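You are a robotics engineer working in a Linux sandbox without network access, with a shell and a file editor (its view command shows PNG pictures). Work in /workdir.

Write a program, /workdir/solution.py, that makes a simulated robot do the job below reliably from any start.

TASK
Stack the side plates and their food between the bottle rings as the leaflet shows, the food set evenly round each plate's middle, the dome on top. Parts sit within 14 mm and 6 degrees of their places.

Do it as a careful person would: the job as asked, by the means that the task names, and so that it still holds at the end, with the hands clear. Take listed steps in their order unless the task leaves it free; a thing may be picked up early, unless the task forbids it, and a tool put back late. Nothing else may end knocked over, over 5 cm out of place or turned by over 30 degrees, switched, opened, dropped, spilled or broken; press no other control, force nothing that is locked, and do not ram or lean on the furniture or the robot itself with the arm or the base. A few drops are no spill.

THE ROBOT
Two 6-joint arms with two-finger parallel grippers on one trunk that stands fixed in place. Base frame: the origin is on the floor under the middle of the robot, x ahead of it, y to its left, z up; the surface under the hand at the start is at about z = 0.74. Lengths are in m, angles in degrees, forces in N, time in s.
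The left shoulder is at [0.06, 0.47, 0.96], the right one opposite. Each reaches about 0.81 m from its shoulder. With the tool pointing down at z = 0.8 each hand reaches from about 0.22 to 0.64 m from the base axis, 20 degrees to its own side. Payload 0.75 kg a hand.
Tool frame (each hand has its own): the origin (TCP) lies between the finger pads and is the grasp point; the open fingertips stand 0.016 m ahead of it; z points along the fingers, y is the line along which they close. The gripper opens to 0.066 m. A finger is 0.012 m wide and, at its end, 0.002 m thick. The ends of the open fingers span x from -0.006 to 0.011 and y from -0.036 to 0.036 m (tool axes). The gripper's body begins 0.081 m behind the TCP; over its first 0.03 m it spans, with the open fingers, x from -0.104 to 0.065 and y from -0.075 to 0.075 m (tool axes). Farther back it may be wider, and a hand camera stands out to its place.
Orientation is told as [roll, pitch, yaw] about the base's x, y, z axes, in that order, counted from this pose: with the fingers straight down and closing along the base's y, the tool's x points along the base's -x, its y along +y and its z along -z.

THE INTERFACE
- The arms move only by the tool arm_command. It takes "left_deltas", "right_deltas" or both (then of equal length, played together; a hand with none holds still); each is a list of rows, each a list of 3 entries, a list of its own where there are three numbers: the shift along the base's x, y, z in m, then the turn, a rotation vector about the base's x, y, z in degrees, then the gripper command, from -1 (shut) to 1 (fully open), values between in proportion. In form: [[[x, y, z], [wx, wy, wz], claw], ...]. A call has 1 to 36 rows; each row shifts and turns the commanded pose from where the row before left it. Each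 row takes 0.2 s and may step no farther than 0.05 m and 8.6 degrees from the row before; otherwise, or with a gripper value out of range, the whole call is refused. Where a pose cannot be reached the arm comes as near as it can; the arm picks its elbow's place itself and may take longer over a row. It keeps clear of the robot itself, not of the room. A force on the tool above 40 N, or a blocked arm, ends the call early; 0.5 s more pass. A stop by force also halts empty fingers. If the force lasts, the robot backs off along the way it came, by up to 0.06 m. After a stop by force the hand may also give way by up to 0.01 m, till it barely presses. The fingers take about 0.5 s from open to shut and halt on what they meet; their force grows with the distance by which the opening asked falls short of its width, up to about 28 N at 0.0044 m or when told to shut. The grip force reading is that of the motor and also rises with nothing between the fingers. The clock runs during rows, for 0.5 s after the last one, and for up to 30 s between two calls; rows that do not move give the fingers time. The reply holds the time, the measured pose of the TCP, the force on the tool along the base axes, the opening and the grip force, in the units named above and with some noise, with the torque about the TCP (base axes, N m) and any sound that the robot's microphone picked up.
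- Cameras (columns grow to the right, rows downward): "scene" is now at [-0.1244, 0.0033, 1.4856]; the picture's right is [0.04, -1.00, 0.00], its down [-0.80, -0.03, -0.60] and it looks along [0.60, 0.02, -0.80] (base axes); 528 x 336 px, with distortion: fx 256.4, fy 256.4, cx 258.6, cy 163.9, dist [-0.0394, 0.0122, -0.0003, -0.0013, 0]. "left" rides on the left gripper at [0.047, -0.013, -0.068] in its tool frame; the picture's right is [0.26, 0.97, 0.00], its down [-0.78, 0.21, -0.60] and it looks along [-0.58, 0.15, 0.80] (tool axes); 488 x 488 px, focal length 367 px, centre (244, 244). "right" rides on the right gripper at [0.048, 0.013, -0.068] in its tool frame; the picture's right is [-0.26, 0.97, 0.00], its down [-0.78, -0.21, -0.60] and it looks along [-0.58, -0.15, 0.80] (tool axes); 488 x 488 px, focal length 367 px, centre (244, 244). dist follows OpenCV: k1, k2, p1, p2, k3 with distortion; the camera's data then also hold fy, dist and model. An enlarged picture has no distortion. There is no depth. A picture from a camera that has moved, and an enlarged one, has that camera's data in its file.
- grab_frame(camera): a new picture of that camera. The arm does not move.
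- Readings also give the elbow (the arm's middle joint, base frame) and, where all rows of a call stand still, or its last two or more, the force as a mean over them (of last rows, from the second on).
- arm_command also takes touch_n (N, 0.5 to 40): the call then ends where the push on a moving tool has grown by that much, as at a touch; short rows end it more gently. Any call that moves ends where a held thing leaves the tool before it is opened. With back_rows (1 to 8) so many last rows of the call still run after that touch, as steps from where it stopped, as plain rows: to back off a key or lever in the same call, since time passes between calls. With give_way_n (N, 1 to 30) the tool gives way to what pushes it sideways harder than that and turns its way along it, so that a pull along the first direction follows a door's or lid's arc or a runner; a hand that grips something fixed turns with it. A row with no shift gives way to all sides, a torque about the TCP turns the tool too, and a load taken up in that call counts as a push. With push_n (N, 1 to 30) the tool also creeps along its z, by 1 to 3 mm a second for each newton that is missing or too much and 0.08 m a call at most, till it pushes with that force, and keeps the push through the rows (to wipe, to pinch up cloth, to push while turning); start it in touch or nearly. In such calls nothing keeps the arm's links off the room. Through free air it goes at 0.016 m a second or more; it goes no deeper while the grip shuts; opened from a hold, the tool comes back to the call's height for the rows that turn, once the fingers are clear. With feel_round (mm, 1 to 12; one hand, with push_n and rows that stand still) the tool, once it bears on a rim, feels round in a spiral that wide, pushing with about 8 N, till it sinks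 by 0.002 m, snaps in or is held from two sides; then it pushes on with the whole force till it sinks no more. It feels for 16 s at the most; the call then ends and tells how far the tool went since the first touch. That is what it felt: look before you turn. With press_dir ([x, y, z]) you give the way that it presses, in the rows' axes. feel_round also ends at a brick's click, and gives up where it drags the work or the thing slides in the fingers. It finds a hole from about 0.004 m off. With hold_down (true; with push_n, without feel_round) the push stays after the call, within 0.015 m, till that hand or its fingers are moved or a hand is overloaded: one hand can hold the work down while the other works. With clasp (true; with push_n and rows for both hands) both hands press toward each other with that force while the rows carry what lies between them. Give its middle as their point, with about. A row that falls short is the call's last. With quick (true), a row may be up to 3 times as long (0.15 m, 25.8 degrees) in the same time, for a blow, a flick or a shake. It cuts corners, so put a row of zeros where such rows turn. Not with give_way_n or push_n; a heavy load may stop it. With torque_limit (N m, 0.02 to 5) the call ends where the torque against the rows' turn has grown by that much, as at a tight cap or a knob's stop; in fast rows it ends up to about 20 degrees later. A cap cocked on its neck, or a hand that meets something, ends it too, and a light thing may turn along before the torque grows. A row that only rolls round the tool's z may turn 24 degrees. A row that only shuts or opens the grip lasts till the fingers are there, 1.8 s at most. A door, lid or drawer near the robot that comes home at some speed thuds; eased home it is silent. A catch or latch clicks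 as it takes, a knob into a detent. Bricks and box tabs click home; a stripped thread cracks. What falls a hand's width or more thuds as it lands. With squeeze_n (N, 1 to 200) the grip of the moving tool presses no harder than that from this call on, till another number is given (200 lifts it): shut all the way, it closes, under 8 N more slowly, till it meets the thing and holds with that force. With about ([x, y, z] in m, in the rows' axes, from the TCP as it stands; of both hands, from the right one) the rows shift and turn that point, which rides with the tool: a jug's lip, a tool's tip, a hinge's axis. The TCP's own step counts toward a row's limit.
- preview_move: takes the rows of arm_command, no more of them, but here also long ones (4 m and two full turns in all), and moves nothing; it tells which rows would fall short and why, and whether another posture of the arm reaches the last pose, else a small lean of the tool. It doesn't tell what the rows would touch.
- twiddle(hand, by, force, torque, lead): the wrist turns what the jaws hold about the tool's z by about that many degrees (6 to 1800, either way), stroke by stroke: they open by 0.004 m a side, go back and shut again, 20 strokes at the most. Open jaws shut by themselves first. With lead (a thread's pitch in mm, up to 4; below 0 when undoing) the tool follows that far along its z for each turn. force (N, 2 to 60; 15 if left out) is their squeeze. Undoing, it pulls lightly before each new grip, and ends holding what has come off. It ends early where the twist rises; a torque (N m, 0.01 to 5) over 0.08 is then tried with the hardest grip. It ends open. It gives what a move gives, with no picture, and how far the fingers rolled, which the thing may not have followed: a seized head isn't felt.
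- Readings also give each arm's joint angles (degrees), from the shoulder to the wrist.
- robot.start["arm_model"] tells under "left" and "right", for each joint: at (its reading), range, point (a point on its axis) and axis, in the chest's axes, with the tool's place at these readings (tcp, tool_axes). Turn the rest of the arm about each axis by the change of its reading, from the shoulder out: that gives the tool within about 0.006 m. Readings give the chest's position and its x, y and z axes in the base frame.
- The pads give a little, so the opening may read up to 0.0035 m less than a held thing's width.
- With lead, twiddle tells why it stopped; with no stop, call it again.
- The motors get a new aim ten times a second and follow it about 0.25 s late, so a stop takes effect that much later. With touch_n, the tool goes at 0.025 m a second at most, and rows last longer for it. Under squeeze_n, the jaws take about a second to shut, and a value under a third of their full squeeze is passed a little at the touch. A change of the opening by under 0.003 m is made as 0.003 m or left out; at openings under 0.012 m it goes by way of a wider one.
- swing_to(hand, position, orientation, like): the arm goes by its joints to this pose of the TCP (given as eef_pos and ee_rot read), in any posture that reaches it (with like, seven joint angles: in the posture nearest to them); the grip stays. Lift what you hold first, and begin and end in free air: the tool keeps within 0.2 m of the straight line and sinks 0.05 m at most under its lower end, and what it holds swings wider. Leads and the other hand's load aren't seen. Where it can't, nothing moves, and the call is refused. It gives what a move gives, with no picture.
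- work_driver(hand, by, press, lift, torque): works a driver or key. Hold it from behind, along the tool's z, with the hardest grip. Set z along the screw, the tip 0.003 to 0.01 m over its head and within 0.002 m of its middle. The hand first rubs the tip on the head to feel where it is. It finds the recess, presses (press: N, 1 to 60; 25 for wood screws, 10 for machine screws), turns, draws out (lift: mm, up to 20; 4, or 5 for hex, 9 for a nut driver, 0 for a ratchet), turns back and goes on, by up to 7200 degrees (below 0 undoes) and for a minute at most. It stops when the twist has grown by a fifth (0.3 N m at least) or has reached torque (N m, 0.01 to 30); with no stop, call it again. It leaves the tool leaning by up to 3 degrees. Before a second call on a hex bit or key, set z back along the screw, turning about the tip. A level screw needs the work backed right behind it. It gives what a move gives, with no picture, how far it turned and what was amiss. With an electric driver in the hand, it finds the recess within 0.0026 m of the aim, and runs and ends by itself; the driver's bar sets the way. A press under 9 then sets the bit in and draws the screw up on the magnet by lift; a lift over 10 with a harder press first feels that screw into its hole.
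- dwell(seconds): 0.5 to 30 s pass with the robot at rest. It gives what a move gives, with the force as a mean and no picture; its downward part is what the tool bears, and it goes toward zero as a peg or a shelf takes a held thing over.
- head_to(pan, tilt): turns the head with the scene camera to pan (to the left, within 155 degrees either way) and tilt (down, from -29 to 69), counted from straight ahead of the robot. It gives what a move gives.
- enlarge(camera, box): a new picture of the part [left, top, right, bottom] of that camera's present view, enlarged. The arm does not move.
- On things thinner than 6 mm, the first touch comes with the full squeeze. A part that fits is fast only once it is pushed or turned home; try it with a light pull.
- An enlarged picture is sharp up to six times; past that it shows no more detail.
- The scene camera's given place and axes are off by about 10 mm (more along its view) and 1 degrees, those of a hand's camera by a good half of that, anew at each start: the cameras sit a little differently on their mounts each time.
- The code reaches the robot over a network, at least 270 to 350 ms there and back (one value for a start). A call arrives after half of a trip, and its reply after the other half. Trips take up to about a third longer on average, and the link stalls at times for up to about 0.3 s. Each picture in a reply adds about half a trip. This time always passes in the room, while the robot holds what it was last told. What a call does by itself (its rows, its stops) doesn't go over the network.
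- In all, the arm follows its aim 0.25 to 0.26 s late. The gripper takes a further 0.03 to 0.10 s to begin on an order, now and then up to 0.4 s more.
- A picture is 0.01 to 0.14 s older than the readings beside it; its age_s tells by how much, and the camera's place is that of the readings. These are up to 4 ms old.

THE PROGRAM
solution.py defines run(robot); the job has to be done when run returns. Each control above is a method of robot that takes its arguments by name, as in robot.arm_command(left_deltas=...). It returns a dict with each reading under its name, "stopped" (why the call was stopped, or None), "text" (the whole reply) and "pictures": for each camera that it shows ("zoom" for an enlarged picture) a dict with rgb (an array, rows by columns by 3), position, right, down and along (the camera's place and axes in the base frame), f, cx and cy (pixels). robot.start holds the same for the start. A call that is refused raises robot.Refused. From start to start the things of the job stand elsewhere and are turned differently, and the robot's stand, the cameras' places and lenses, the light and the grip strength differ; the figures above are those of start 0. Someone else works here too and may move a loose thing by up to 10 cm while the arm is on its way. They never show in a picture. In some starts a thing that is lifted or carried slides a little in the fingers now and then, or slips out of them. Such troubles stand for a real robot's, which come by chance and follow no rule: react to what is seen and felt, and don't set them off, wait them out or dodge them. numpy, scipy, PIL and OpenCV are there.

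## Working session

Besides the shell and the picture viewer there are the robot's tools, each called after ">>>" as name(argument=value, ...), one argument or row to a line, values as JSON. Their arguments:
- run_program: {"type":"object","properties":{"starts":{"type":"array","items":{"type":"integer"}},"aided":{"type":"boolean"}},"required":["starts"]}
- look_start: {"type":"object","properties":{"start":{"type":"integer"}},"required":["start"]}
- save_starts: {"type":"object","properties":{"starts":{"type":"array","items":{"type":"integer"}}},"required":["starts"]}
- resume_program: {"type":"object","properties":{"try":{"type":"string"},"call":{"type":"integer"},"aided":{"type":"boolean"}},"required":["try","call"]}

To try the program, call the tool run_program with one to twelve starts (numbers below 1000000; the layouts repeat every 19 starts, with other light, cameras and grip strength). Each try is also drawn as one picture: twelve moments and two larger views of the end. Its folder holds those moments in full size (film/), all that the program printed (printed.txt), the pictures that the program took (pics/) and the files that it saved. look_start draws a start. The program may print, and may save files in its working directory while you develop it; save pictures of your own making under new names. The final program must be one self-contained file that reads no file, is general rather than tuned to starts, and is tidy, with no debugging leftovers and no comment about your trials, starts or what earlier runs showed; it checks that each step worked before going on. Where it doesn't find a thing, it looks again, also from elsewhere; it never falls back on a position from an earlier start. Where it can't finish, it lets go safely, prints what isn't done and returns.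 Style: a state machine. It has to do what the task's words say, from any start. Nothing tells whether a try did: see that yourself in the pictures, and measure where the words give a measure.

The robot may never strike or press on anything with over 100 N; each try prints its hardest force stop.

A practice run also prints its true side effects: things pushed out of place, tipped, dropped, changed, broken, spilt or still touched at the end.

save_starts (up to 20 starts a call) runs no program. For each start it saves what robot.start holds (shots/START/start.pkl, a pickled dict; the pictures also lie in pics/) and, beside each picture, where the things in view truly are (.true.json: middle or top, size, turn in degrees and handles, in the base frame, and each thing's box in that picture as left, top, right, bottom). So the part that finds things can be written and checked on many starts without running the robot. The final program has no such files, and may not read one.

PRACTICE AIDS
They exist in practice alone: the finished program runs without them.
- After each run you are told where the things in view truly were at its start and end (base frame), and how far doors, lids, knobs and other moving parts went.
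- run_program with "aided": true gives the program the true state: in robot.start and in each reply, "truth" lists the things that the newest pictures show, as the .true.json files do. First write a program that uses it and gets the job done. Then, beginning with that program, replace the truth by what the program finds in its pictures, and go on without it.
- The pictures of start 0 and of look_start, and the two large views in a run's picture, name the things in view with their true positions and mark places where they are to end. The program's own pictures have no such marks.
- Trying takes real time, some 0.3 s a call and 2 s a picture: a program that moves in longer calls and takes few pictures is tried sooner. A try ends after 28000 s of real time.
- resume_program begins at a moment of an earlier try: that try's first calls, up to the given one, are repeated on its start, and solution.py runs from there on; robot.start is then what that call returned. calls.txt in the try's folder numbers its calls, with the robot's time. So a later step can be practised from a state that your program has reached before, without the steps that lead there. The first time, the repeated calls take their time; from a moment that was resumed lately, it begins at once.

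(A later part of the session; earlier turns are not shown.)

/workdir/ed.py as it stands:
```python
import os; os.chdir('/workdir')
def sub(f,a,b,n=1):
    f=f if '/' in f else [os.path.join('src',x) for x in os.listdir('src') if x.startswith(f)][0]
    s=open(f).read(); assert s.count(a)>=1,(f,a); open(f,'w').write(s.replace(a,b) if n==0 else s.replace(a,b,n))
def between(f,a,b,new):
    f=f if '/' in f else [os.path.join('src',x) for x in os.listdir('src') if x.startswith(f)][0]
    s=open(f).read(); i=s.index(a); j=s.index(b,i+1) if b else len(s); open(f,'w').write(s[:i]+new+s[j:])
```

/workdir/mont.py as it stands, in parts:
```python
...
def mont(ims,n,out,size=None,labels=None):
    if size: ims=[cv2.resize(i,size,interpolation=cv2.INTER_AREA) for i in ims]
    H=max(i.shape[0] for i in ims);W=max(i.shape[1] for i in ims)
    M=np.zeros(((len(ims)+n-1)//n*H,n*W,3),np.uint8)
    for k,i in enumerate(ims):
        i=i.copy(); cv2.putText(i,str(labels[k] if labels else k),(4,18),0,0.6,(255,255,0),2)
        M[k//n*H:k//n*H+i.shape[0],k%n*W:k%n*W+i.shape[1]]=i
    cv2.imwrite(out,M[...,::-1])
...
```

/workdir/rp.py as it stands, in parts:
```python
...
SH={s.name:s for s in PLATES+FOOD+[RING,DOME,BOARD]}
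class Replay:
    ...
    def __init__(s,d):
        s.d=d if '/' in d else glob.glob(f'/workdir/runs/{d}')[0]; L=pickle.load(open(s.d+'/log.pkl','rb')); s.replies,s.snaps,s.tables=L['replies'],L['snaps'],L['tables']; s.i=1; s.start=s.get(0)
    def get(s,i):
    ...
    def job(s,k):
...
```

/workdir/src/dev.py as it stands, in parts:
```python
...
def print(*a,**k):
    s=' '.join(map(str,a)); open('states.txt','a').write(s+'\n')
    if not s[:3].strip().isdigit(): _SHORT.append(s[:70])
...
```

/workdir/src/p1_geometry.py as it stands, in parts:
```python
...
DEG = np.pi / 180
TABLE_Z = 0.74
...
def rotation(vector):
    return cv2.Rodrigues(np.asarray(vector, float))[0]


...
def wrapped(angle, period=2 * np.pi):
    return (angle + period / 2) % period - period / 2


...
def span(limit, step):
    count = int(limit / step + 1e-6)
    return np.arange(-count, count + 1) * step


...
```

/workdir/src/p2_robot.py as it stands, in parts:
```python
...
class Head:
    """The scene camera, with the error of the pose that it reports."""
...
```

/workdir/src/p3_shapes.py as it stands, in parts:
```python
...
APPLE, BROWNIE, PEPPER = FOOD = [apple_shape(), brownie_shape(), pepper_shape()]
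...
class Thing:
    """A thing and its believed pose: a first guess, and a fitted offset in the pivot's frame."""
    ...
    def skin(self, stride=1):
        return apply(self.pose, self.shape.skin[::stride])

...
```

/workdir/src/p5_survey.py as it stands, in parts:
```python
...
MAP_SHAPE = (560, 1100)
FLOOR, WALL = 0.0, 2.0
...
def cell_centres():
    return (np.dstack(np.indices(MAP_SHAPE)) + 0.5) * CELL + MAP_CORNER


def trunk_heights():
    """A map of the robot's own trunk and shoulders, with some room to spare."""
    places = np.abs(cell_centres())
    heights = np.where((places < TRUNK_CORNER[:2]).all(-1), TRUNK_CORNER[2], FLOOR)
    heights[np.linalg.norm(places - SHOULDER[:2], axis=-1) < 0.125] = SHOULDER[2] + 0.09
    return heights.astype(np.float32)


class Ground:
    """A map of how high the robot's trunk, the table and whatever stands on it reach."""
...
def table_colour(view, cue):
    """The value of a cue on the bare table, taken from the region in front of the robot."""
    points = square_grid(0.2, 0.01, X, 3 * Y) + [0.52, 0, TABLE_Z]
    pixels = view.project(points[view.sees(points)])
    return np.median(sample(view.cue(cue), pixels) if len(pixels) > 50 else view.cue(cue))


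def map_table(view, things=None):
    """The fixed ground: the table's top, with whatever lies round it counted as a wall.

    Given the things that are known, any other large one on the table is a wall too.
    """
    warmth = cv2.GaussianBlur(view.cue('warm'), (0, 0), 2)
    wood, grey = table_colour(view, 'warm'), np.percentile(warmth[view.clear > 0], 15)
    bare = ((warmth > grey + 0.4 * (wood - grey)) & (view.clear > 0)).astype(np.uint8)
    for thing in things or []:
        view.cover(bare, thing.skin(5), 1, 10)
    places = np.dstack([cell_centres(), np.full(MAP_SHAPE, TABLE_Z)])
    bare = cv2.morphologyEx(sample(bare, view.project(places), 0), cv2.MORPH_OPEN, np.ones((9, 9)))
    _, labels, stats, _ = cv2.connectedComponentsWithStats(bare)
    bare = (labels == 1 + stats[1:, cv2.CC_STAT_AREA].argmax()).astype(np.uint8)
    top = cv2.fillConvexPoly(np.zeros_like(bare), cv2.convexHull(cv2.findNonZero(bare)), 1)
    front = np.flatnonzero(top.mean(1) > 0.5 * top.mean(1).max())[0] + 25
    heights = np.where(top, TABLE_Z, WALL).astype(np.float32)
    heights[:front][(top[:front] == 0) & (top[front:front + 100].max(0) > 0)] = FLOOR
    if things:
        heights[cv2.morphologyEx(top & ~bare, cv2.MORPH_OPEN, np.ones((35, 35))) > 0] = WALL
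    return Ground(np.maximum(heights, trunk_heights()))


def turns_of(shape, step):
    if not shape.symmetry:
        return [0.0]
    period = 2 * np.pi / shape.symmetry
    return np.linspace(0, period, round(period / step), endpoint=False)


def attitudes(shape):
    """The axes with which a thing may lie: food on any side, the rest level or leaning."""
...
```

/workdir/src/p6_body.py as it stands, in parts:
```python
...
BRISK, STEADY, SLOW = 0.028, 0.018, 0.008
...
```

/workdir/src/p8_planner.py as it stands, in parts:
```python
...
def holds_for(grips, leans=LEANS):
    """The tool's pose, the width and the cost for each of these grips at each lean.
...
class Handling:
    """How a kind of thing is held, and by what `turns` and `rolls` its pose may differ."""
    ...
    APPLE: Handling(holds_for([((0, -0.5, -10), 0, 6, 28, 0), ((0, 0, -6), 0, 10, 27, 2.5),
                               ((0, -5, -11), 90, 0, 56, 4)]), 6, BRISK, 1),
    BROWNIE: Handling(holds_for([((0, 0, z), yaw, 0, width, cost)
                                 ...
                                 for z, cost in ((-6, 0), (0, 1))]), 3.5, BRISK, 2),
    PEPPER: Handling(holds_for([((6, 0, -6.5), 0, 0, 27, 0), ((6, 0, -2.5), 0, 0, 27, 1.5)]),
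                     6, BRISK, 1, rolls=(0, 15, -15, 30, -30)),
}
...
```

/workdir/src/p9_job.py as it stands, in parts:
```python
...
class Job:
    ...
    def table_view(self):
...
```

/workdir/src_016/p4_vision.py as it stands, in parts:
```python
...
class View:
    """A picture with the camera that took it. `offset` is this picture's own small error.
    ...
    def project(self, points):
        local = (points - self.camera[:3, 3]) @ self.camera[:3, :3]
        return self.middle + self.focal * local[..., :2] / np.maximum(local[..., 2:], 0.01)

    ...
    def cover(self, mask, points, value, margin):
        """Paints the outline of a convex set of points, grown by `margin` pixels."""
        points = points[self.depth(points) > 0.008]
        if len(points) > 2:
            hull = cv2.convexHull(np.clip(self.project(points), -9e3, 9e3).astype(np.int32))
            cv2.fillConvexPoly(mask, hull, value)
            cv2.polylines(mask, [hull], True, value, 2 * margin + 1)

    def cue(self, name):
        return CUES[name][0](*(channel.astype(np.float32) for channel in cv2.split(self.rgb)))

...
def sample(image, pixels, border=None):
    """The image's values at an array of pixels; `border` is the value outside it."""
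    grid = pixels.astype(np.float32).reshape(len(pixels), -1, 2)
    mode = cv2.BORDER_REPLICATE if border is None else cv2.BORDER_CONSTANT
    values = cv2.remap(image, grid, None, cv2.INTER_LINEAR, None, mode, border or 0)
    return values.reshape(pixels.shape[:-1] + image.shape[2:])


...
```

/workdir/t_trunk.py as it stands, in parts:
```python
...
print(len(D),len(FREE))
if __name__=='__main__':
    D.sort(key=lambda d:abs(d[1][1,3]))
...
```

View /workdir/v/o.png

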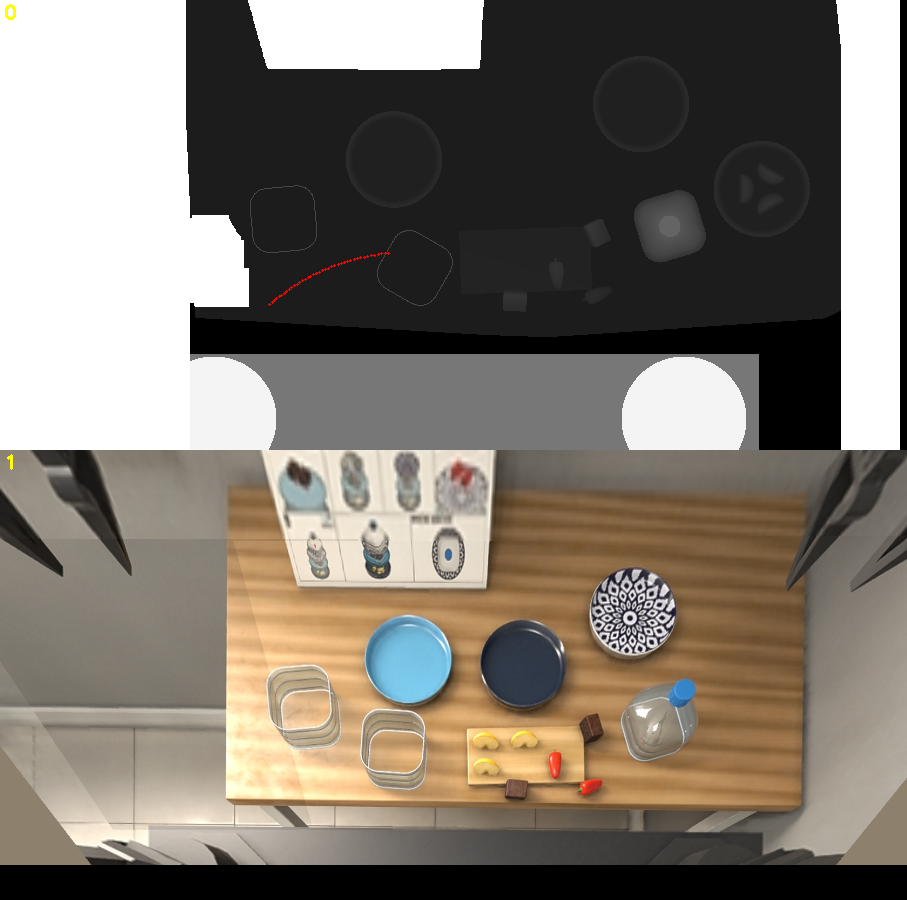

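```bash
cd /workdir && cat > t_mk.py <<'EOF'
"collect the first table views of all logged runs"
from rp import *
os.makedirs('tv',exist_ok=True)
for d in sorted(glob.glob('runs/0[1-9]?_*')):
    n=os.path.basename(d)
    if n<'012' or os.path.exists(f'tv/{n}.pkl') or not os.path.exists(d+'/log.pkl'): continue
    try:
        R=Replay(n); k=next(k for k,s in enumerate(R.snaps) if s['state']=='decide'); j=R.job(k); c=R.i
        R.i=[i for i in range(c) if R.replies[i]['call']=='enlarge'][-3]; j.site=None; v=j.table_view()
        pickle.dump((cv2.imencode('.png',v.rgb)[1],zlib.compress(v.clear.tobytes()),v.focal,v.middle,v.told,j.body.head.offset,R.snaps[k]['things']),open(f'tv/{n}.pkl','wb'))
    except Exception as e: print(n,repr(e))
EOF
python3 t_mk.py; ls tv | wc -l
cat > t_tv.py <<'EOF'
from rp import *
def load(f):
    png,clear,focal,middle,told,off,things=pickle.load(open(f,'rb')); h=Head(); h.offset=off; rgb=cv2.imdecode(png,1)
    v=View(dict(rgb=rgb,f=focal,cx=middle[0]+.5,cy=middle[1]+.5,position=told[:3,3],right=told[:3,0],down=told[:3,1],along=told[:3,2]),h)
    v.clear=np.frombuffer(zlib.decompress(clear),np.uint8).reshape(rgb.shape[:2]).copy()
    return v,[Thing(SH[a],p) for a,p in things]
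if __name__=='__main__':
  ims=[];lab=[]
  for f in sorted(glob.glob('tv/*.pkl')):
    v,T=load(f); w=cv2.GaussianBlur(v.cue('warm'),(0,0),2); wood,grey=table_colour(v,'warm'),np.percentile(w[v.clear>0],15)
    g=map_table(v,T); n=(w-grey)/(wood-grey); P=np.dstack([cell_centres(), np.full(MAP_SHAPE, TABLE_Z)]); n=sample(n.astype(np.float32),v.project(P),0)
    im=cv2.applyColorMap((n*200).clip(0,255).astype(np.uint8),cv2.COLORMAP_JET)[...,::-1].copy()
    c,_=cv2.findContours((np.abs(g.grown[0]-TABLE_Z)<1e-3).astype(np.uint8),cv2.RETR_LIST,cv2.CHAIN_APPROX_NONE); cv2.drawContours(im,c,-1,(255,255,255),5)
    ims.append(cv2.resize(im[80:500,80:1000][::-1,::-1],(230,105),interpolation=cv2.INTER_AREA)); lab.append(f[4:-4].replace('_start',':')+' %d %d'%(wood,grey))
  mont(ims,7,'v/o.png',None,lab)
EOF
python3 t_tv.py
```

```text
012_start0 StopIteration()
015_start4 StopIteration()
49
```

View /workdir/v/o.png

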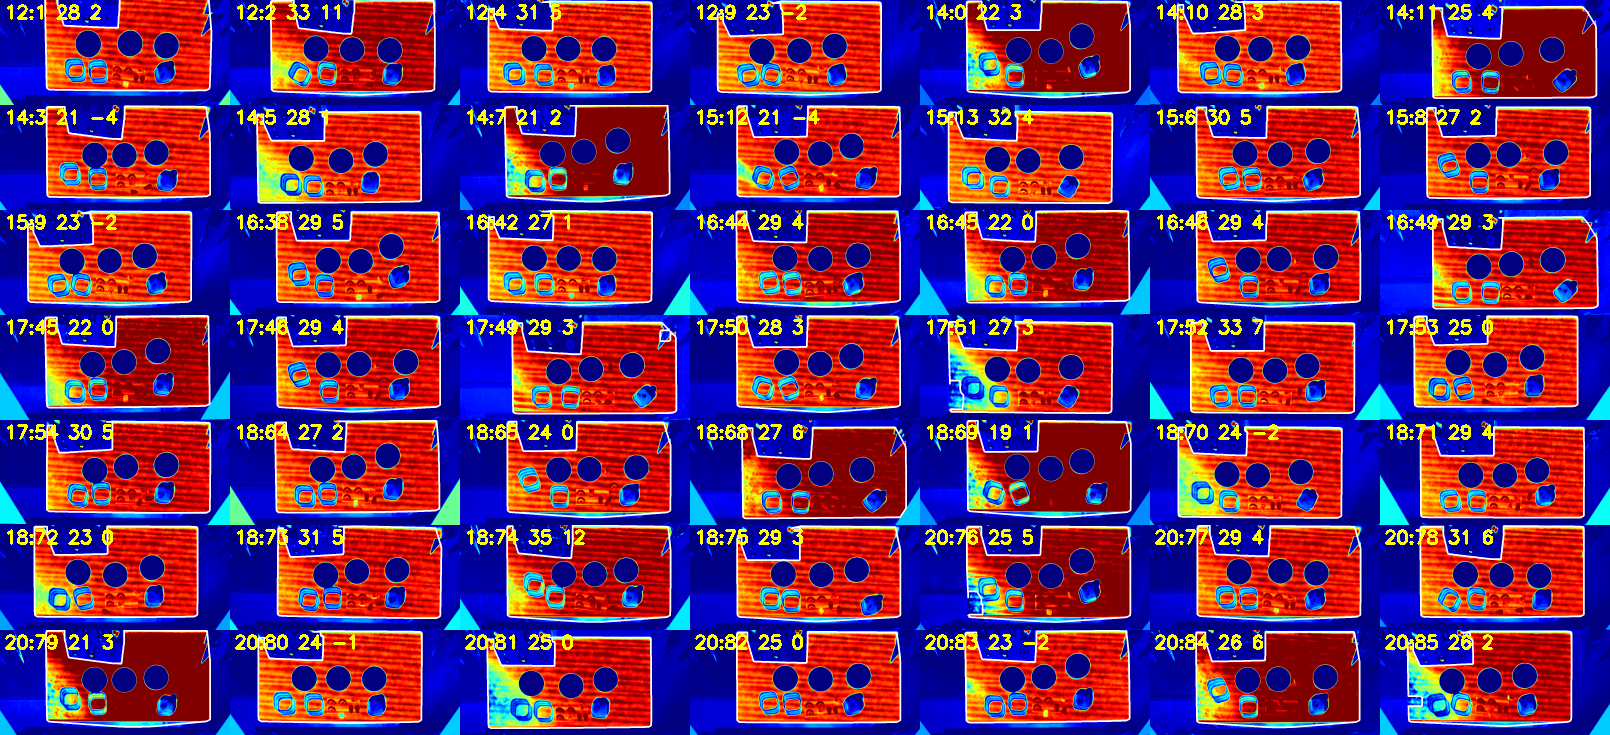

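```bash
cd /workdir && cat > t_a.py <<'EOF'
from t_tv import *
ims=[];lab=[]
for n in ('017_start51','020_start76','020_start85','018_start74'):
    v,T=load(f'tv/{n}.pkl'); P=np.dstack([cell_centres(), np.full(MAP_SHAPE, TABLE_Z)]); rgb=sample(cv2.GaussianBlur(v.rgb,(0,0),2),v.project(P),0)[80:500,80:1000][::-1,::-1].copy()
    r,g,b=cv2.split(rgb.astype(np.float32)); ims.append(rgb); lab.append(n)
    for c in (r-b,(r-b)/np.sqrt(r+b+20)):
        w=np.median(c[150:300,350:650]); ims.append(cv2.applyColorMap((c/w*200).clip(0,255).astype(np.uint8),cv2.COLORMAP_JET)[...,::-1].copy()); lab.append('%.1f'%w)
mont(ims,3,'v/o.png',(560,256),lab)
EOF
python3 t_a.py
```

```text
(no output)
```

View /workdir/v/o.png

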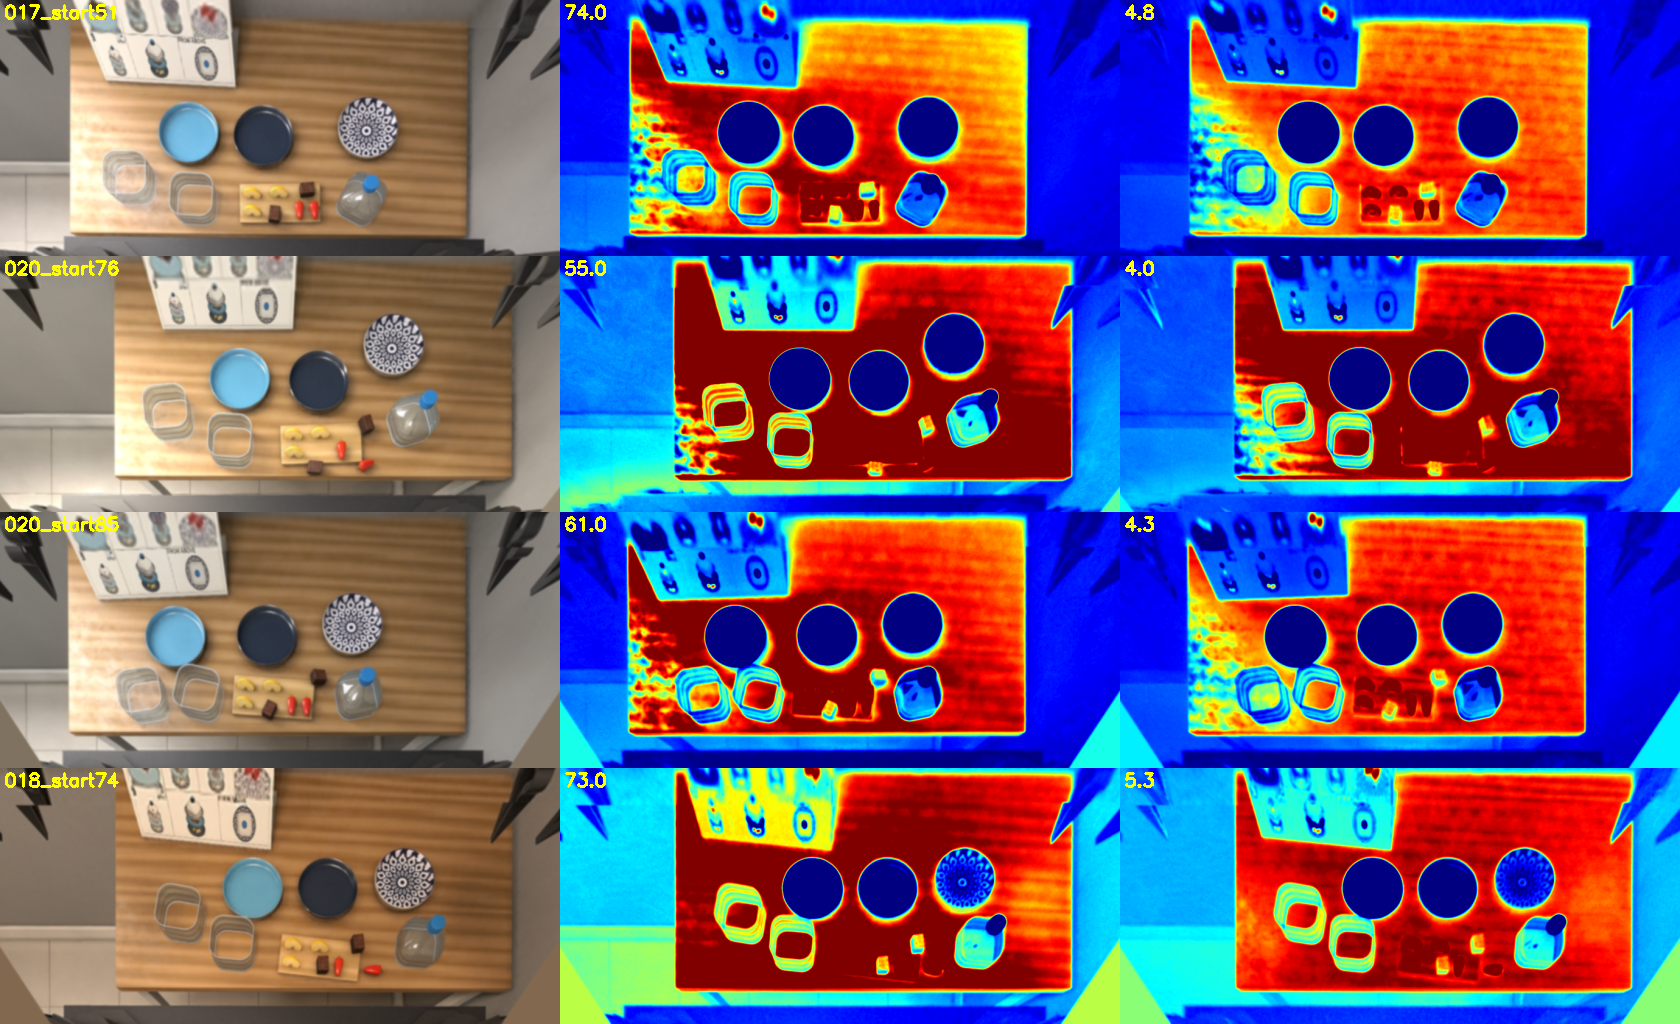

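```bash
cd /workdir && python3 - <<'EOF'
from ed import *
between('p5','def map_table(view, things=None):','def turns_of','''def map_table(view, things=None):
    """The fixed ground: the table's top, with what lies beside and behind it counted as a wall.

    Given the things that are known, any other large one on the table is a wall too.
    """
    pixels = view.project(np.dstack([cell_centres(), np.full(MAP_SHAPE, TABLE_Z)]))
    warmth = cv2.GaussianBlur(view.cue('warm'), (0, 0), 2)
    wood, grey = table_colour(view, 'warm'), np.percentile(warmth[view.clear > 0], 15)
    bare = ((warmth > grey + 0.45 * (wood - grey)) & (view.clear > 0)).astype(np.uint8)
    patches = cv2.morphologyEx(sample(bare, pixels, 0), cv2.MORPH_OPEN, np.ones((3, 3)))
    _, labels, stats, _ = cv2.connectedComponentsWithStats(patches)
    largest = np.argwhere(labels == 1 + stats[1:, cv2.CC_STAT_AREA].argmax())
    corners = cv2.boxPoints(cv2.minAreaRect(largest[:, ::-1].astype(np.int32)))
    depth = np.array([-0.5, -0.5, 0.5, 0.5]) @ corners[corners[:, 1].argsort()]
    heights = np.where((np.abs(cell_centres()) < 0.5).all(-1), FLOOR, WALL).astype(np.float32)
    cv2.fillConvexPoly(heights, np.int32(corners - depth), FLOOR)
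    cv2.fillConvexPoly(heights, np.int32(corners), TABLE_Z)
    if things:
        for thing in things:
            view.cover(bare, thing.skin(5), 1, 10)
        foreign = (heights == np.float32(TABLE_Z)) & (sample(bare, pixels, 0) == 0)
        count, labels = cv2.connectedComponents(
            cv2.morphologyEx(foreign.astype(np.uint8), cv2.MORPH_OPEN, np.ones((35, 35))))
        glare = sample(view.rgb, pixels).max(-1) > 230
        for patch in (labels == label for label in range(1, count)):
            if glare[patch].mean() < 0.8:
                heights[patch] = WALL
    return Ground(np.maximum(heights, trunk_heights()))


''')
sub('./t_tv.py',"+' %d %d'%(wood,grey))","+' %d %d'%tuple(sorted(np.array(cv2.minAreaRect(cv2.findNonZero((np.abs(g.grown[0]-TABLE_Z)<1e-3).astype(np.uint8)))[1])*2)))")
EOF
python3 t_tv.py
```

```text
(no output)
```

View /workdir/v/o.png

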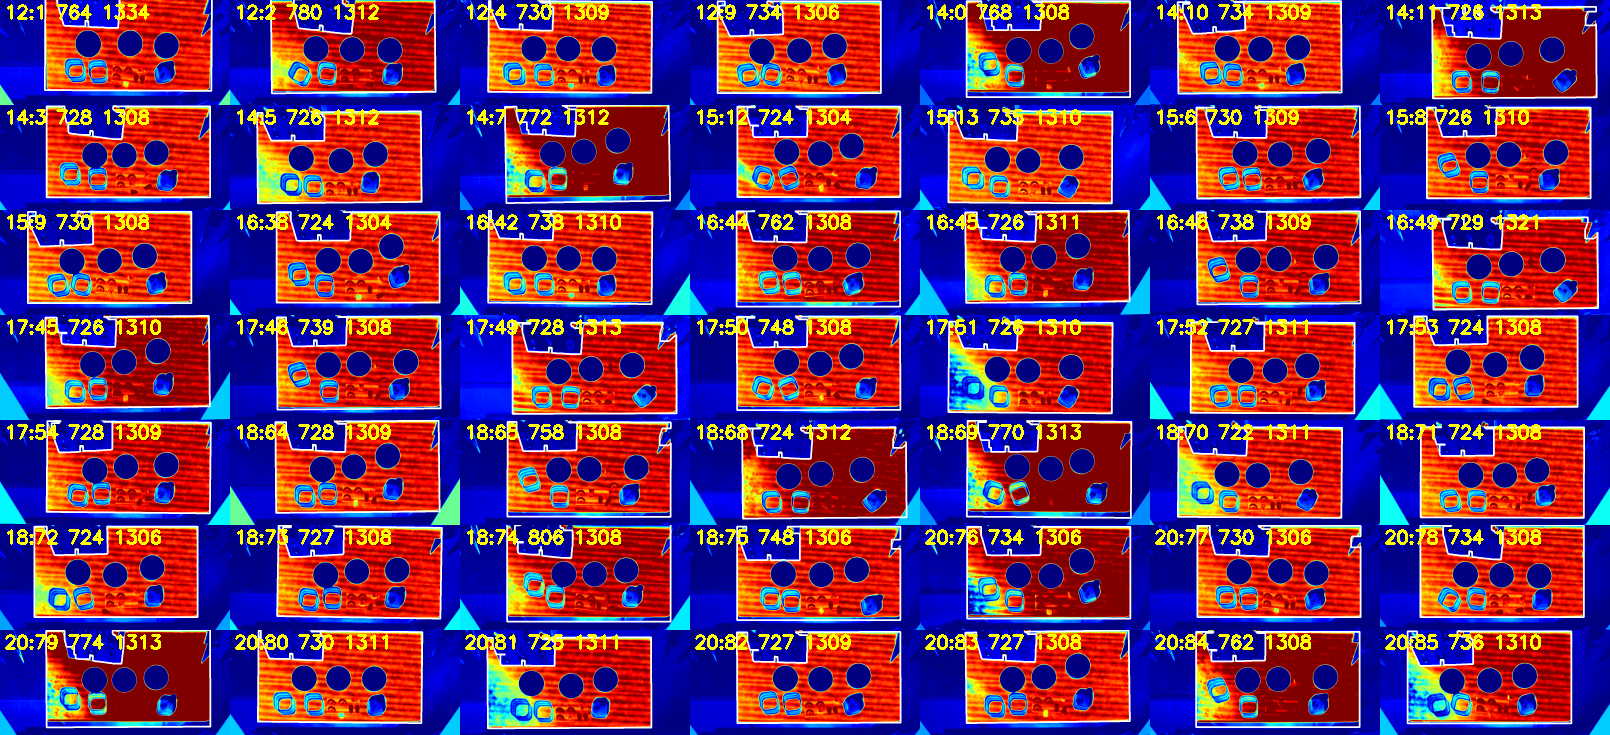

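```bash
cd /workdir && python3 - <<'EOF'
from ed import *
between('p5','def map_table(view, things=None):','def turns_of','''def map_table(view, things=None):
    """The fixed ground: the table's top, with what lies beside and behind it counted as a wall.

    Given the things that are known, any other large one on the table is a wall too.
    """
    places = cell_centres()
    pixels = view.project(np.dstack([places, np.full(MAP_SHAPE, TABLE_Z)]))
    warmth = cv2.GaussianBlur(view.cue('warm'), (0, 0), 2)
    wood, grey = table_colour(view, 'warm'), np.percentile(warmth[view.clear > 0], 15)
    bare = ((warmth > grey + 0.45 * (wood - grey)) & (view.clear > 0)).astype(np.uint8)
    patches = cv2.morphologyEx(sample(bare, pixels, 0), cv2.MORPH_OPEN, np.ones((5, 5)))
    _, labels, stats, _ = cv2.connectedComponentsWithStats(patches)
    wooden = labels == 1 + stats[1:, cv2.CC_STAT_AREA].argmax()
    yaw = wrapped(cv2.minAreaRect(np.float32(places[wooden]))[2] * DEG, np.pi / 2)
    local = places @ rotation(yaw * Z)[:2, :2]
    low, high = np.percentile(local[wooden], [0.5, 99.7], axis=0)
    lane = (local < high).all(-1) & (local[..., 1] > low[1])
    top = lane & (local[..., 0] > low[0])
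    heights = np.select([top, lane | (np.abs(places) < 0.5).all(-1)], [TABLE_Z, FLOOR], WALL)
    if things:
        for thing in things:
            view.cover(bare, thing.skin(5), 1, 10)
        foreign = np.uint8(top & (sample(bare, pixels, 0) == 0))
        count, labels = cv2.connectedComponents(
            cv2.morphologyEx(foreign, cv2.MORPH_OPEN, np.ones((35, 35))))
        glare = sample(view.rgb, pixels).max(-1) > 230
        for patch in (labels == label for label in range(1, count)):
            if glare[patch].mean() < 0.8:
                heights[patch] = WALL
    return Ground(np.maximum(np.float32(heights), trunk_heights()))


''')
EOF
python3 t_tv.py
```

```text
(no output)
```

View /workdir/v/o.png

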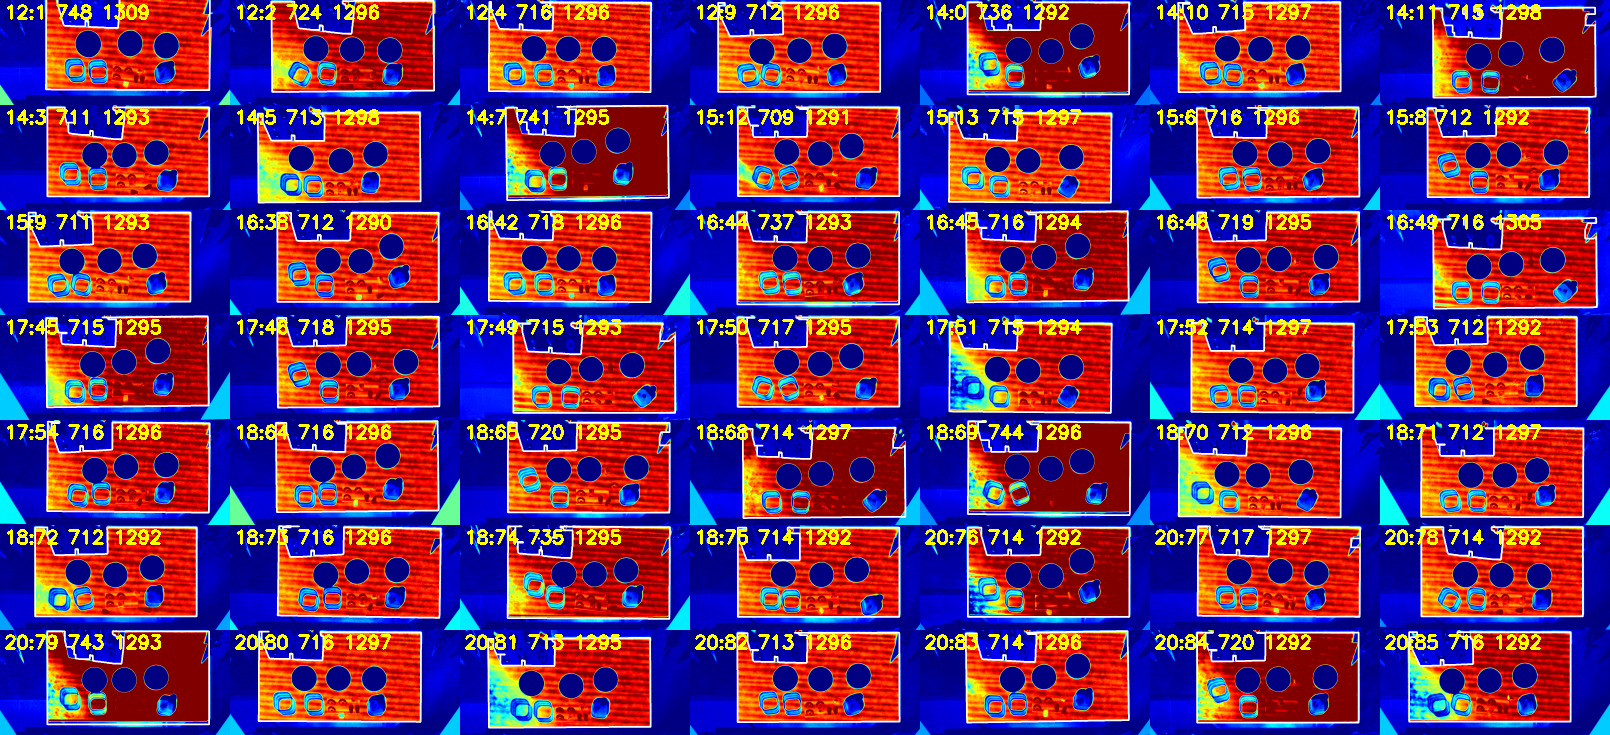

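```bash
cd /workdir && python3 - <<'EOF'
from ed import *
between('p5','    wooden = labels == 1','    lane = ','''    wooden = places[labels == 1 + stats[1:, cv2.CC_STAT_AREA].argmax()][::7]
    turns = [rotation(yaw * Z)[:2, :2] for yaw in span(25 * DEG, 0.25 * DEG)]
    axes, low, high = min(((axes, *np.percentile(wooden @ axes, [1, 99.7], axis=0)) for axes in turns),
                          key=lambda box: np.prod(box[2] - box[1]))
    local = places @ axes
''')
sub('./t_tv.py',"  mont(ims,7","  print(lab); mont(ims,7")
EOF
python3 t_tv.py
```

```text
['12:1 745 1299', '12:2 720 1290', '12:4 710 1291', '12:9 708 1290', '14:0 720 1286', '14:10 710 1292', '14:11 711 1292', '14:3 712 1288', '14:5 708 1293', '14:7 726 1287', '15:12 711 1287', '15:13 711 1292', '15:6 712 1289', '15:8 711 1290', '15:9 712 1295', '16:38 711 1287', '16:42 709 1287', '16:44 732 1287', '16:45 712 1288', '16:46 715 1288', '16:49 712 1299', '17:45 711 1288', '17:46 715 1288', '17:49 714 1290', '17:50 714 1288', '17:51 707 1283', '17:52 710 1292', '17:53 711 1292', '17:54 712 1288', '18:64 712 1288', '18:65 716 1288', '18:68 711 1290', '18:69 726 1288', '18:70 704 1286', '18:71 708 1291', '18:72 711 1290', '18:73 712 1289', '18:74 723 1288', '18:75 715 1289', '20:76 715 1288', '20:77 713 1290', '20:78 713 1291', '20:79 732 1289', '20:80 708 1288', '20:81 709 1289', '20:82 710 1289', '20:83 711 1289', '20:84 718 1286', '20:85 716 1288']
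```

```bash
cd /workdir && python3 - <<'EOF'
from ed import *
sub('p8','''    PEPPER: Handling(holds_for([((6, 0, -6.5), 0, 0, 27, 0), ((6, 0, -2.5), 0, 0, 27, 1.5)]),
                     6, BRISK''','''    PEPPER: Handling(holds_for([((6, 0, z), 0, 0, 27, cost)
                                for z, cost in ((-6.5, 0), (-2.5, 1.5), (0.5, 4))]),
                     6, BRISK''')
sub('p8',"((0, -5, -11), 90, 0, 56, 4)]), 6, BRISK, 1),","((0, -5, -11), 90, 0, 56, 4), ((0, 0.3, -2), 0, 0, 23, 7)]),\n                    6, BRISK, 1),")
EOF
for r in 77 83 81; do echo == $r; grep -n INJECTED runs/020_start$r/states.txt | tail -1; done; awk '/INJECTED/{c++} c>=2' runs/020_start77/states.txt | sed 's/  */ /g; s/ \[[0-9]*s\]//' | grep -v "decide$" | cut -c1-130 | head -24;  awk '/INJECTED/{c++} c>=5' runs/020_start83/states.txt | sed 's/  */ /g; s/ \[[0-9]*s\]//' | grep -v "decide$"| cut -c1-130 | head -16; awk '/INJECTED/{c++} c>=6' runs/020_start81/states.txt | sed 's/  */ /g; s/ \[[0-9]*s\]//' | grep -v "decide$"| cut -c1-130 | head -30
python3 - <<'EOF'
from rp import *
ims=[]
for r in (77,83,81):
    F=sorted(glob.glob(f'runs/020_start{r}/pics/*zoom*.png'),key=lambda f:int(os.path.basename(f).split('_')[0])); ims+=[cv2.imread(f)[...,::-1] for f in (F[-3],F[-1])]
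mont(ims[::2]+ims[1::2],3,'v/o.png',(600,382))
EOF
```

```text
== 77
142:carry: INJECTED drop at [ 44. -56.  95.]
== 83
189:carry: INJECTED drop at [ 54. -47.  96.]
== 81
202:carry: INJECTED drop at [ 47. -32.  92.]
carry: INJECTED drop at [ 44. -56. 95.]
132 c641 recover bott(-13 -11 47 y-23 t1/69) open 14.1
133 c643 survey n=14 ?bott(-13 -11 47 y-23 t1/69)
135 c649 inspect bott(-13 -11 47 y-23 t1/69) -> bott(61 120 -37 y38 t2/69) s0.57
136 c659 survey n=14 bott(61 120 -37 y38 t2/69)
137 c663 decide right bottle ring cost 0.3 w2/18 to [ 45.2 -61.5 84.2] tilt 2>0
138 c663 approach bott(74 126 -46 y-2 t0/69) open 65.9 s0.60
approach: there is no sure grasp on the bottle ring
139 c675 recover bott(74 126 -46 y-2 t0/69) open 65.9
140 c677 survey n=14 ?bott(74 126 -46 y-2 t0/69)
142 c683 inspect bott(74 126 -46 y-2 t0/69) -> bott(74 126 -46 y-2 t0/69) s0.52 REMOVED
143 c691 survey n=13
145 c695 search n=13
146 c723 survey n=13
148 c727 search n=13
149 c755 survey n=13
151 c759 search n=13
152 c789 survey n=13
154 c793 search n=14 ?bott(4 9 50 y-15 t11/69)
155 c819 survey n=14 ?bott(4 9 50 y-15 t11/69)
157 c823 inspect bott(4 9 50 y-15 t11/69) -> bott(4 9 50 y-15 t11/69) s0.52 REMOVED
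158 c833 survey n=13
160 c837 search n=13
Not done (not found: bottle ring). Still to be stacked: bottle ring, patterned plate, pepper, pepper, dome.
carry: INJECTED drop at [ 51. -39. 90.]
136 c657 recover brow(-4 -69 45 y68 t7/90) open 45.6
137 c659 survey n=14 bott(-4 9 -0 y0 t0/0) ?brow(-4 -69 45 y68 t7/90) pepp(2 5 -0 y0 t0/5) pepp(1 5 -0 y1 t0/5)
139 c665 inspect brow(-4 -69 45 y68 t7/90) -> brow(4 7 -0 y3 t90/90) s0.76
140 c675 survey n=14 bott(-4 9 -0 y0 t0/0) pepp(2 5 -0 y0 t0/5) pepp(1 5 -0 y1 t0/5)
141 c679 decide right brownie cost 9.4 w45/61 to [ 47.3 -29.1 75.9] tilt 90>27
142 c679 approach brow(3 7 0 y1 t90/90) open 65.5 s0.78
143 c687 grip brow(2 7 0 y1 t90/90) open 38.2 F[12. 4. -0.]
144 c695 lift brow(3 7 0 y1 t89/90) open 38.2 F[ 1. 1. -5.]
145 c698 carry brow(4 7 1 y1 t24/155) open 38.2 F[0. 0. 2.]
146 c702 set_down brow(3 8 -1 y2 t27/152) open 57.3 goal-err brow(2 7 -0 y2 t27/152) F[ 0. -0. -5.]
147 c707 check brow(3 6 -6 y1 t0/152) open 65.9 s0.83 goal-err brow(2 7 -0 y2 t27/152)
148 c710 survey n=14 bott(-4 9 -0 y0 t0/0) boar(-1 6 0 y0 t0/0) brow(3 6 -6 y1 t0/152) pepp(1 5 -0 y1 t0/5)
149 c715 decide right brownie cost 0.3 w45/61 to [ 50.5 -59.3 82.5] tilt 0>0
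150 c715 approach brow(3 6 -6 y0 t0/152) open 65.9 s0.77
151 c723 grip brow(4 6 -0 y1 t0/180) open 40.2 F[-5. -3. 3.]
carry: INJECTED drop at [ 47. -32. 92.]
193 c899 recover brow(26 27 1 y-17 t70/145) open 57.0
194 c901 survey n=14 ?brow(26 27 1 y-17 t70/145)
196 c907 inspect brow(26 27 1 y-17 t70/145) -> brow(26 27 1 y-17 t70/145) s0.60 REMOVED
197 c916 survey n=14 ?brow(48 11 8 y19 t31/145)
199 c920 inspect brow(48 11 8 y19 t31/145) -> brow(48 11 8 y19 t31/145) s0.53 REMOVED
200 c928 survey n=13
202 c932 search n=13
203 c963 survey n=14 ?brow(35 10 12 y85 t69/145)
205 c967 inspect brow(35 10 12 y85 t69/145) -> brow(35 10 12 y85 t69/145) s0.65 REMOVED
206 c977 survey n=13
208 c981 search n=13
209 c1011 survey n=14 ?brow(40 9 8 y88 t67/145)
211 c1015 inspect brow(40 9 8 y88 t67/145) -> brow(40 9 8 y88 t67/145) s0.55 REMOVED
212 c1024 survey n=13
214 c1028 search n=14 ?brow(-6 7 35 y21 t127/0)
215 c1046 survey n=14 ?brow(-6 7 35 y21 t127/0)
217 c1050 inspect brow(-6 7 35 y21 t127/0) -> brow(-6 7 35 y21 t127/0) s0.36 REMOVED
218 c1060 survey n=14 ?brow(37 10 12 y53 t63/145)
220 c1064 inspect brow(37 10 12 y53 t63/145) -> brow(37 10 12 y53 t63/145) s0.60 REMOVED
221 c1072 survey n=13
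223 c1076 search n=13
224 c1106 survey n=14 ?brow(36 10 12 y52 t63/145)
226 c1110 inspect brow(36 10 12 y52 t63/145) -> brow(36 10 12 y52 t63/145) s0.64 REMOVED
227 c1119 survey n=13
229 c1123 search n=13
Not done (not found: brownie). Still to be stacked: brownie, bottle ring, patterned plate, pepper, pepper, dome.
230 c1123 finish
moves 23 mishaps 6 calls 1124 sim 2508.4 real 2088
```

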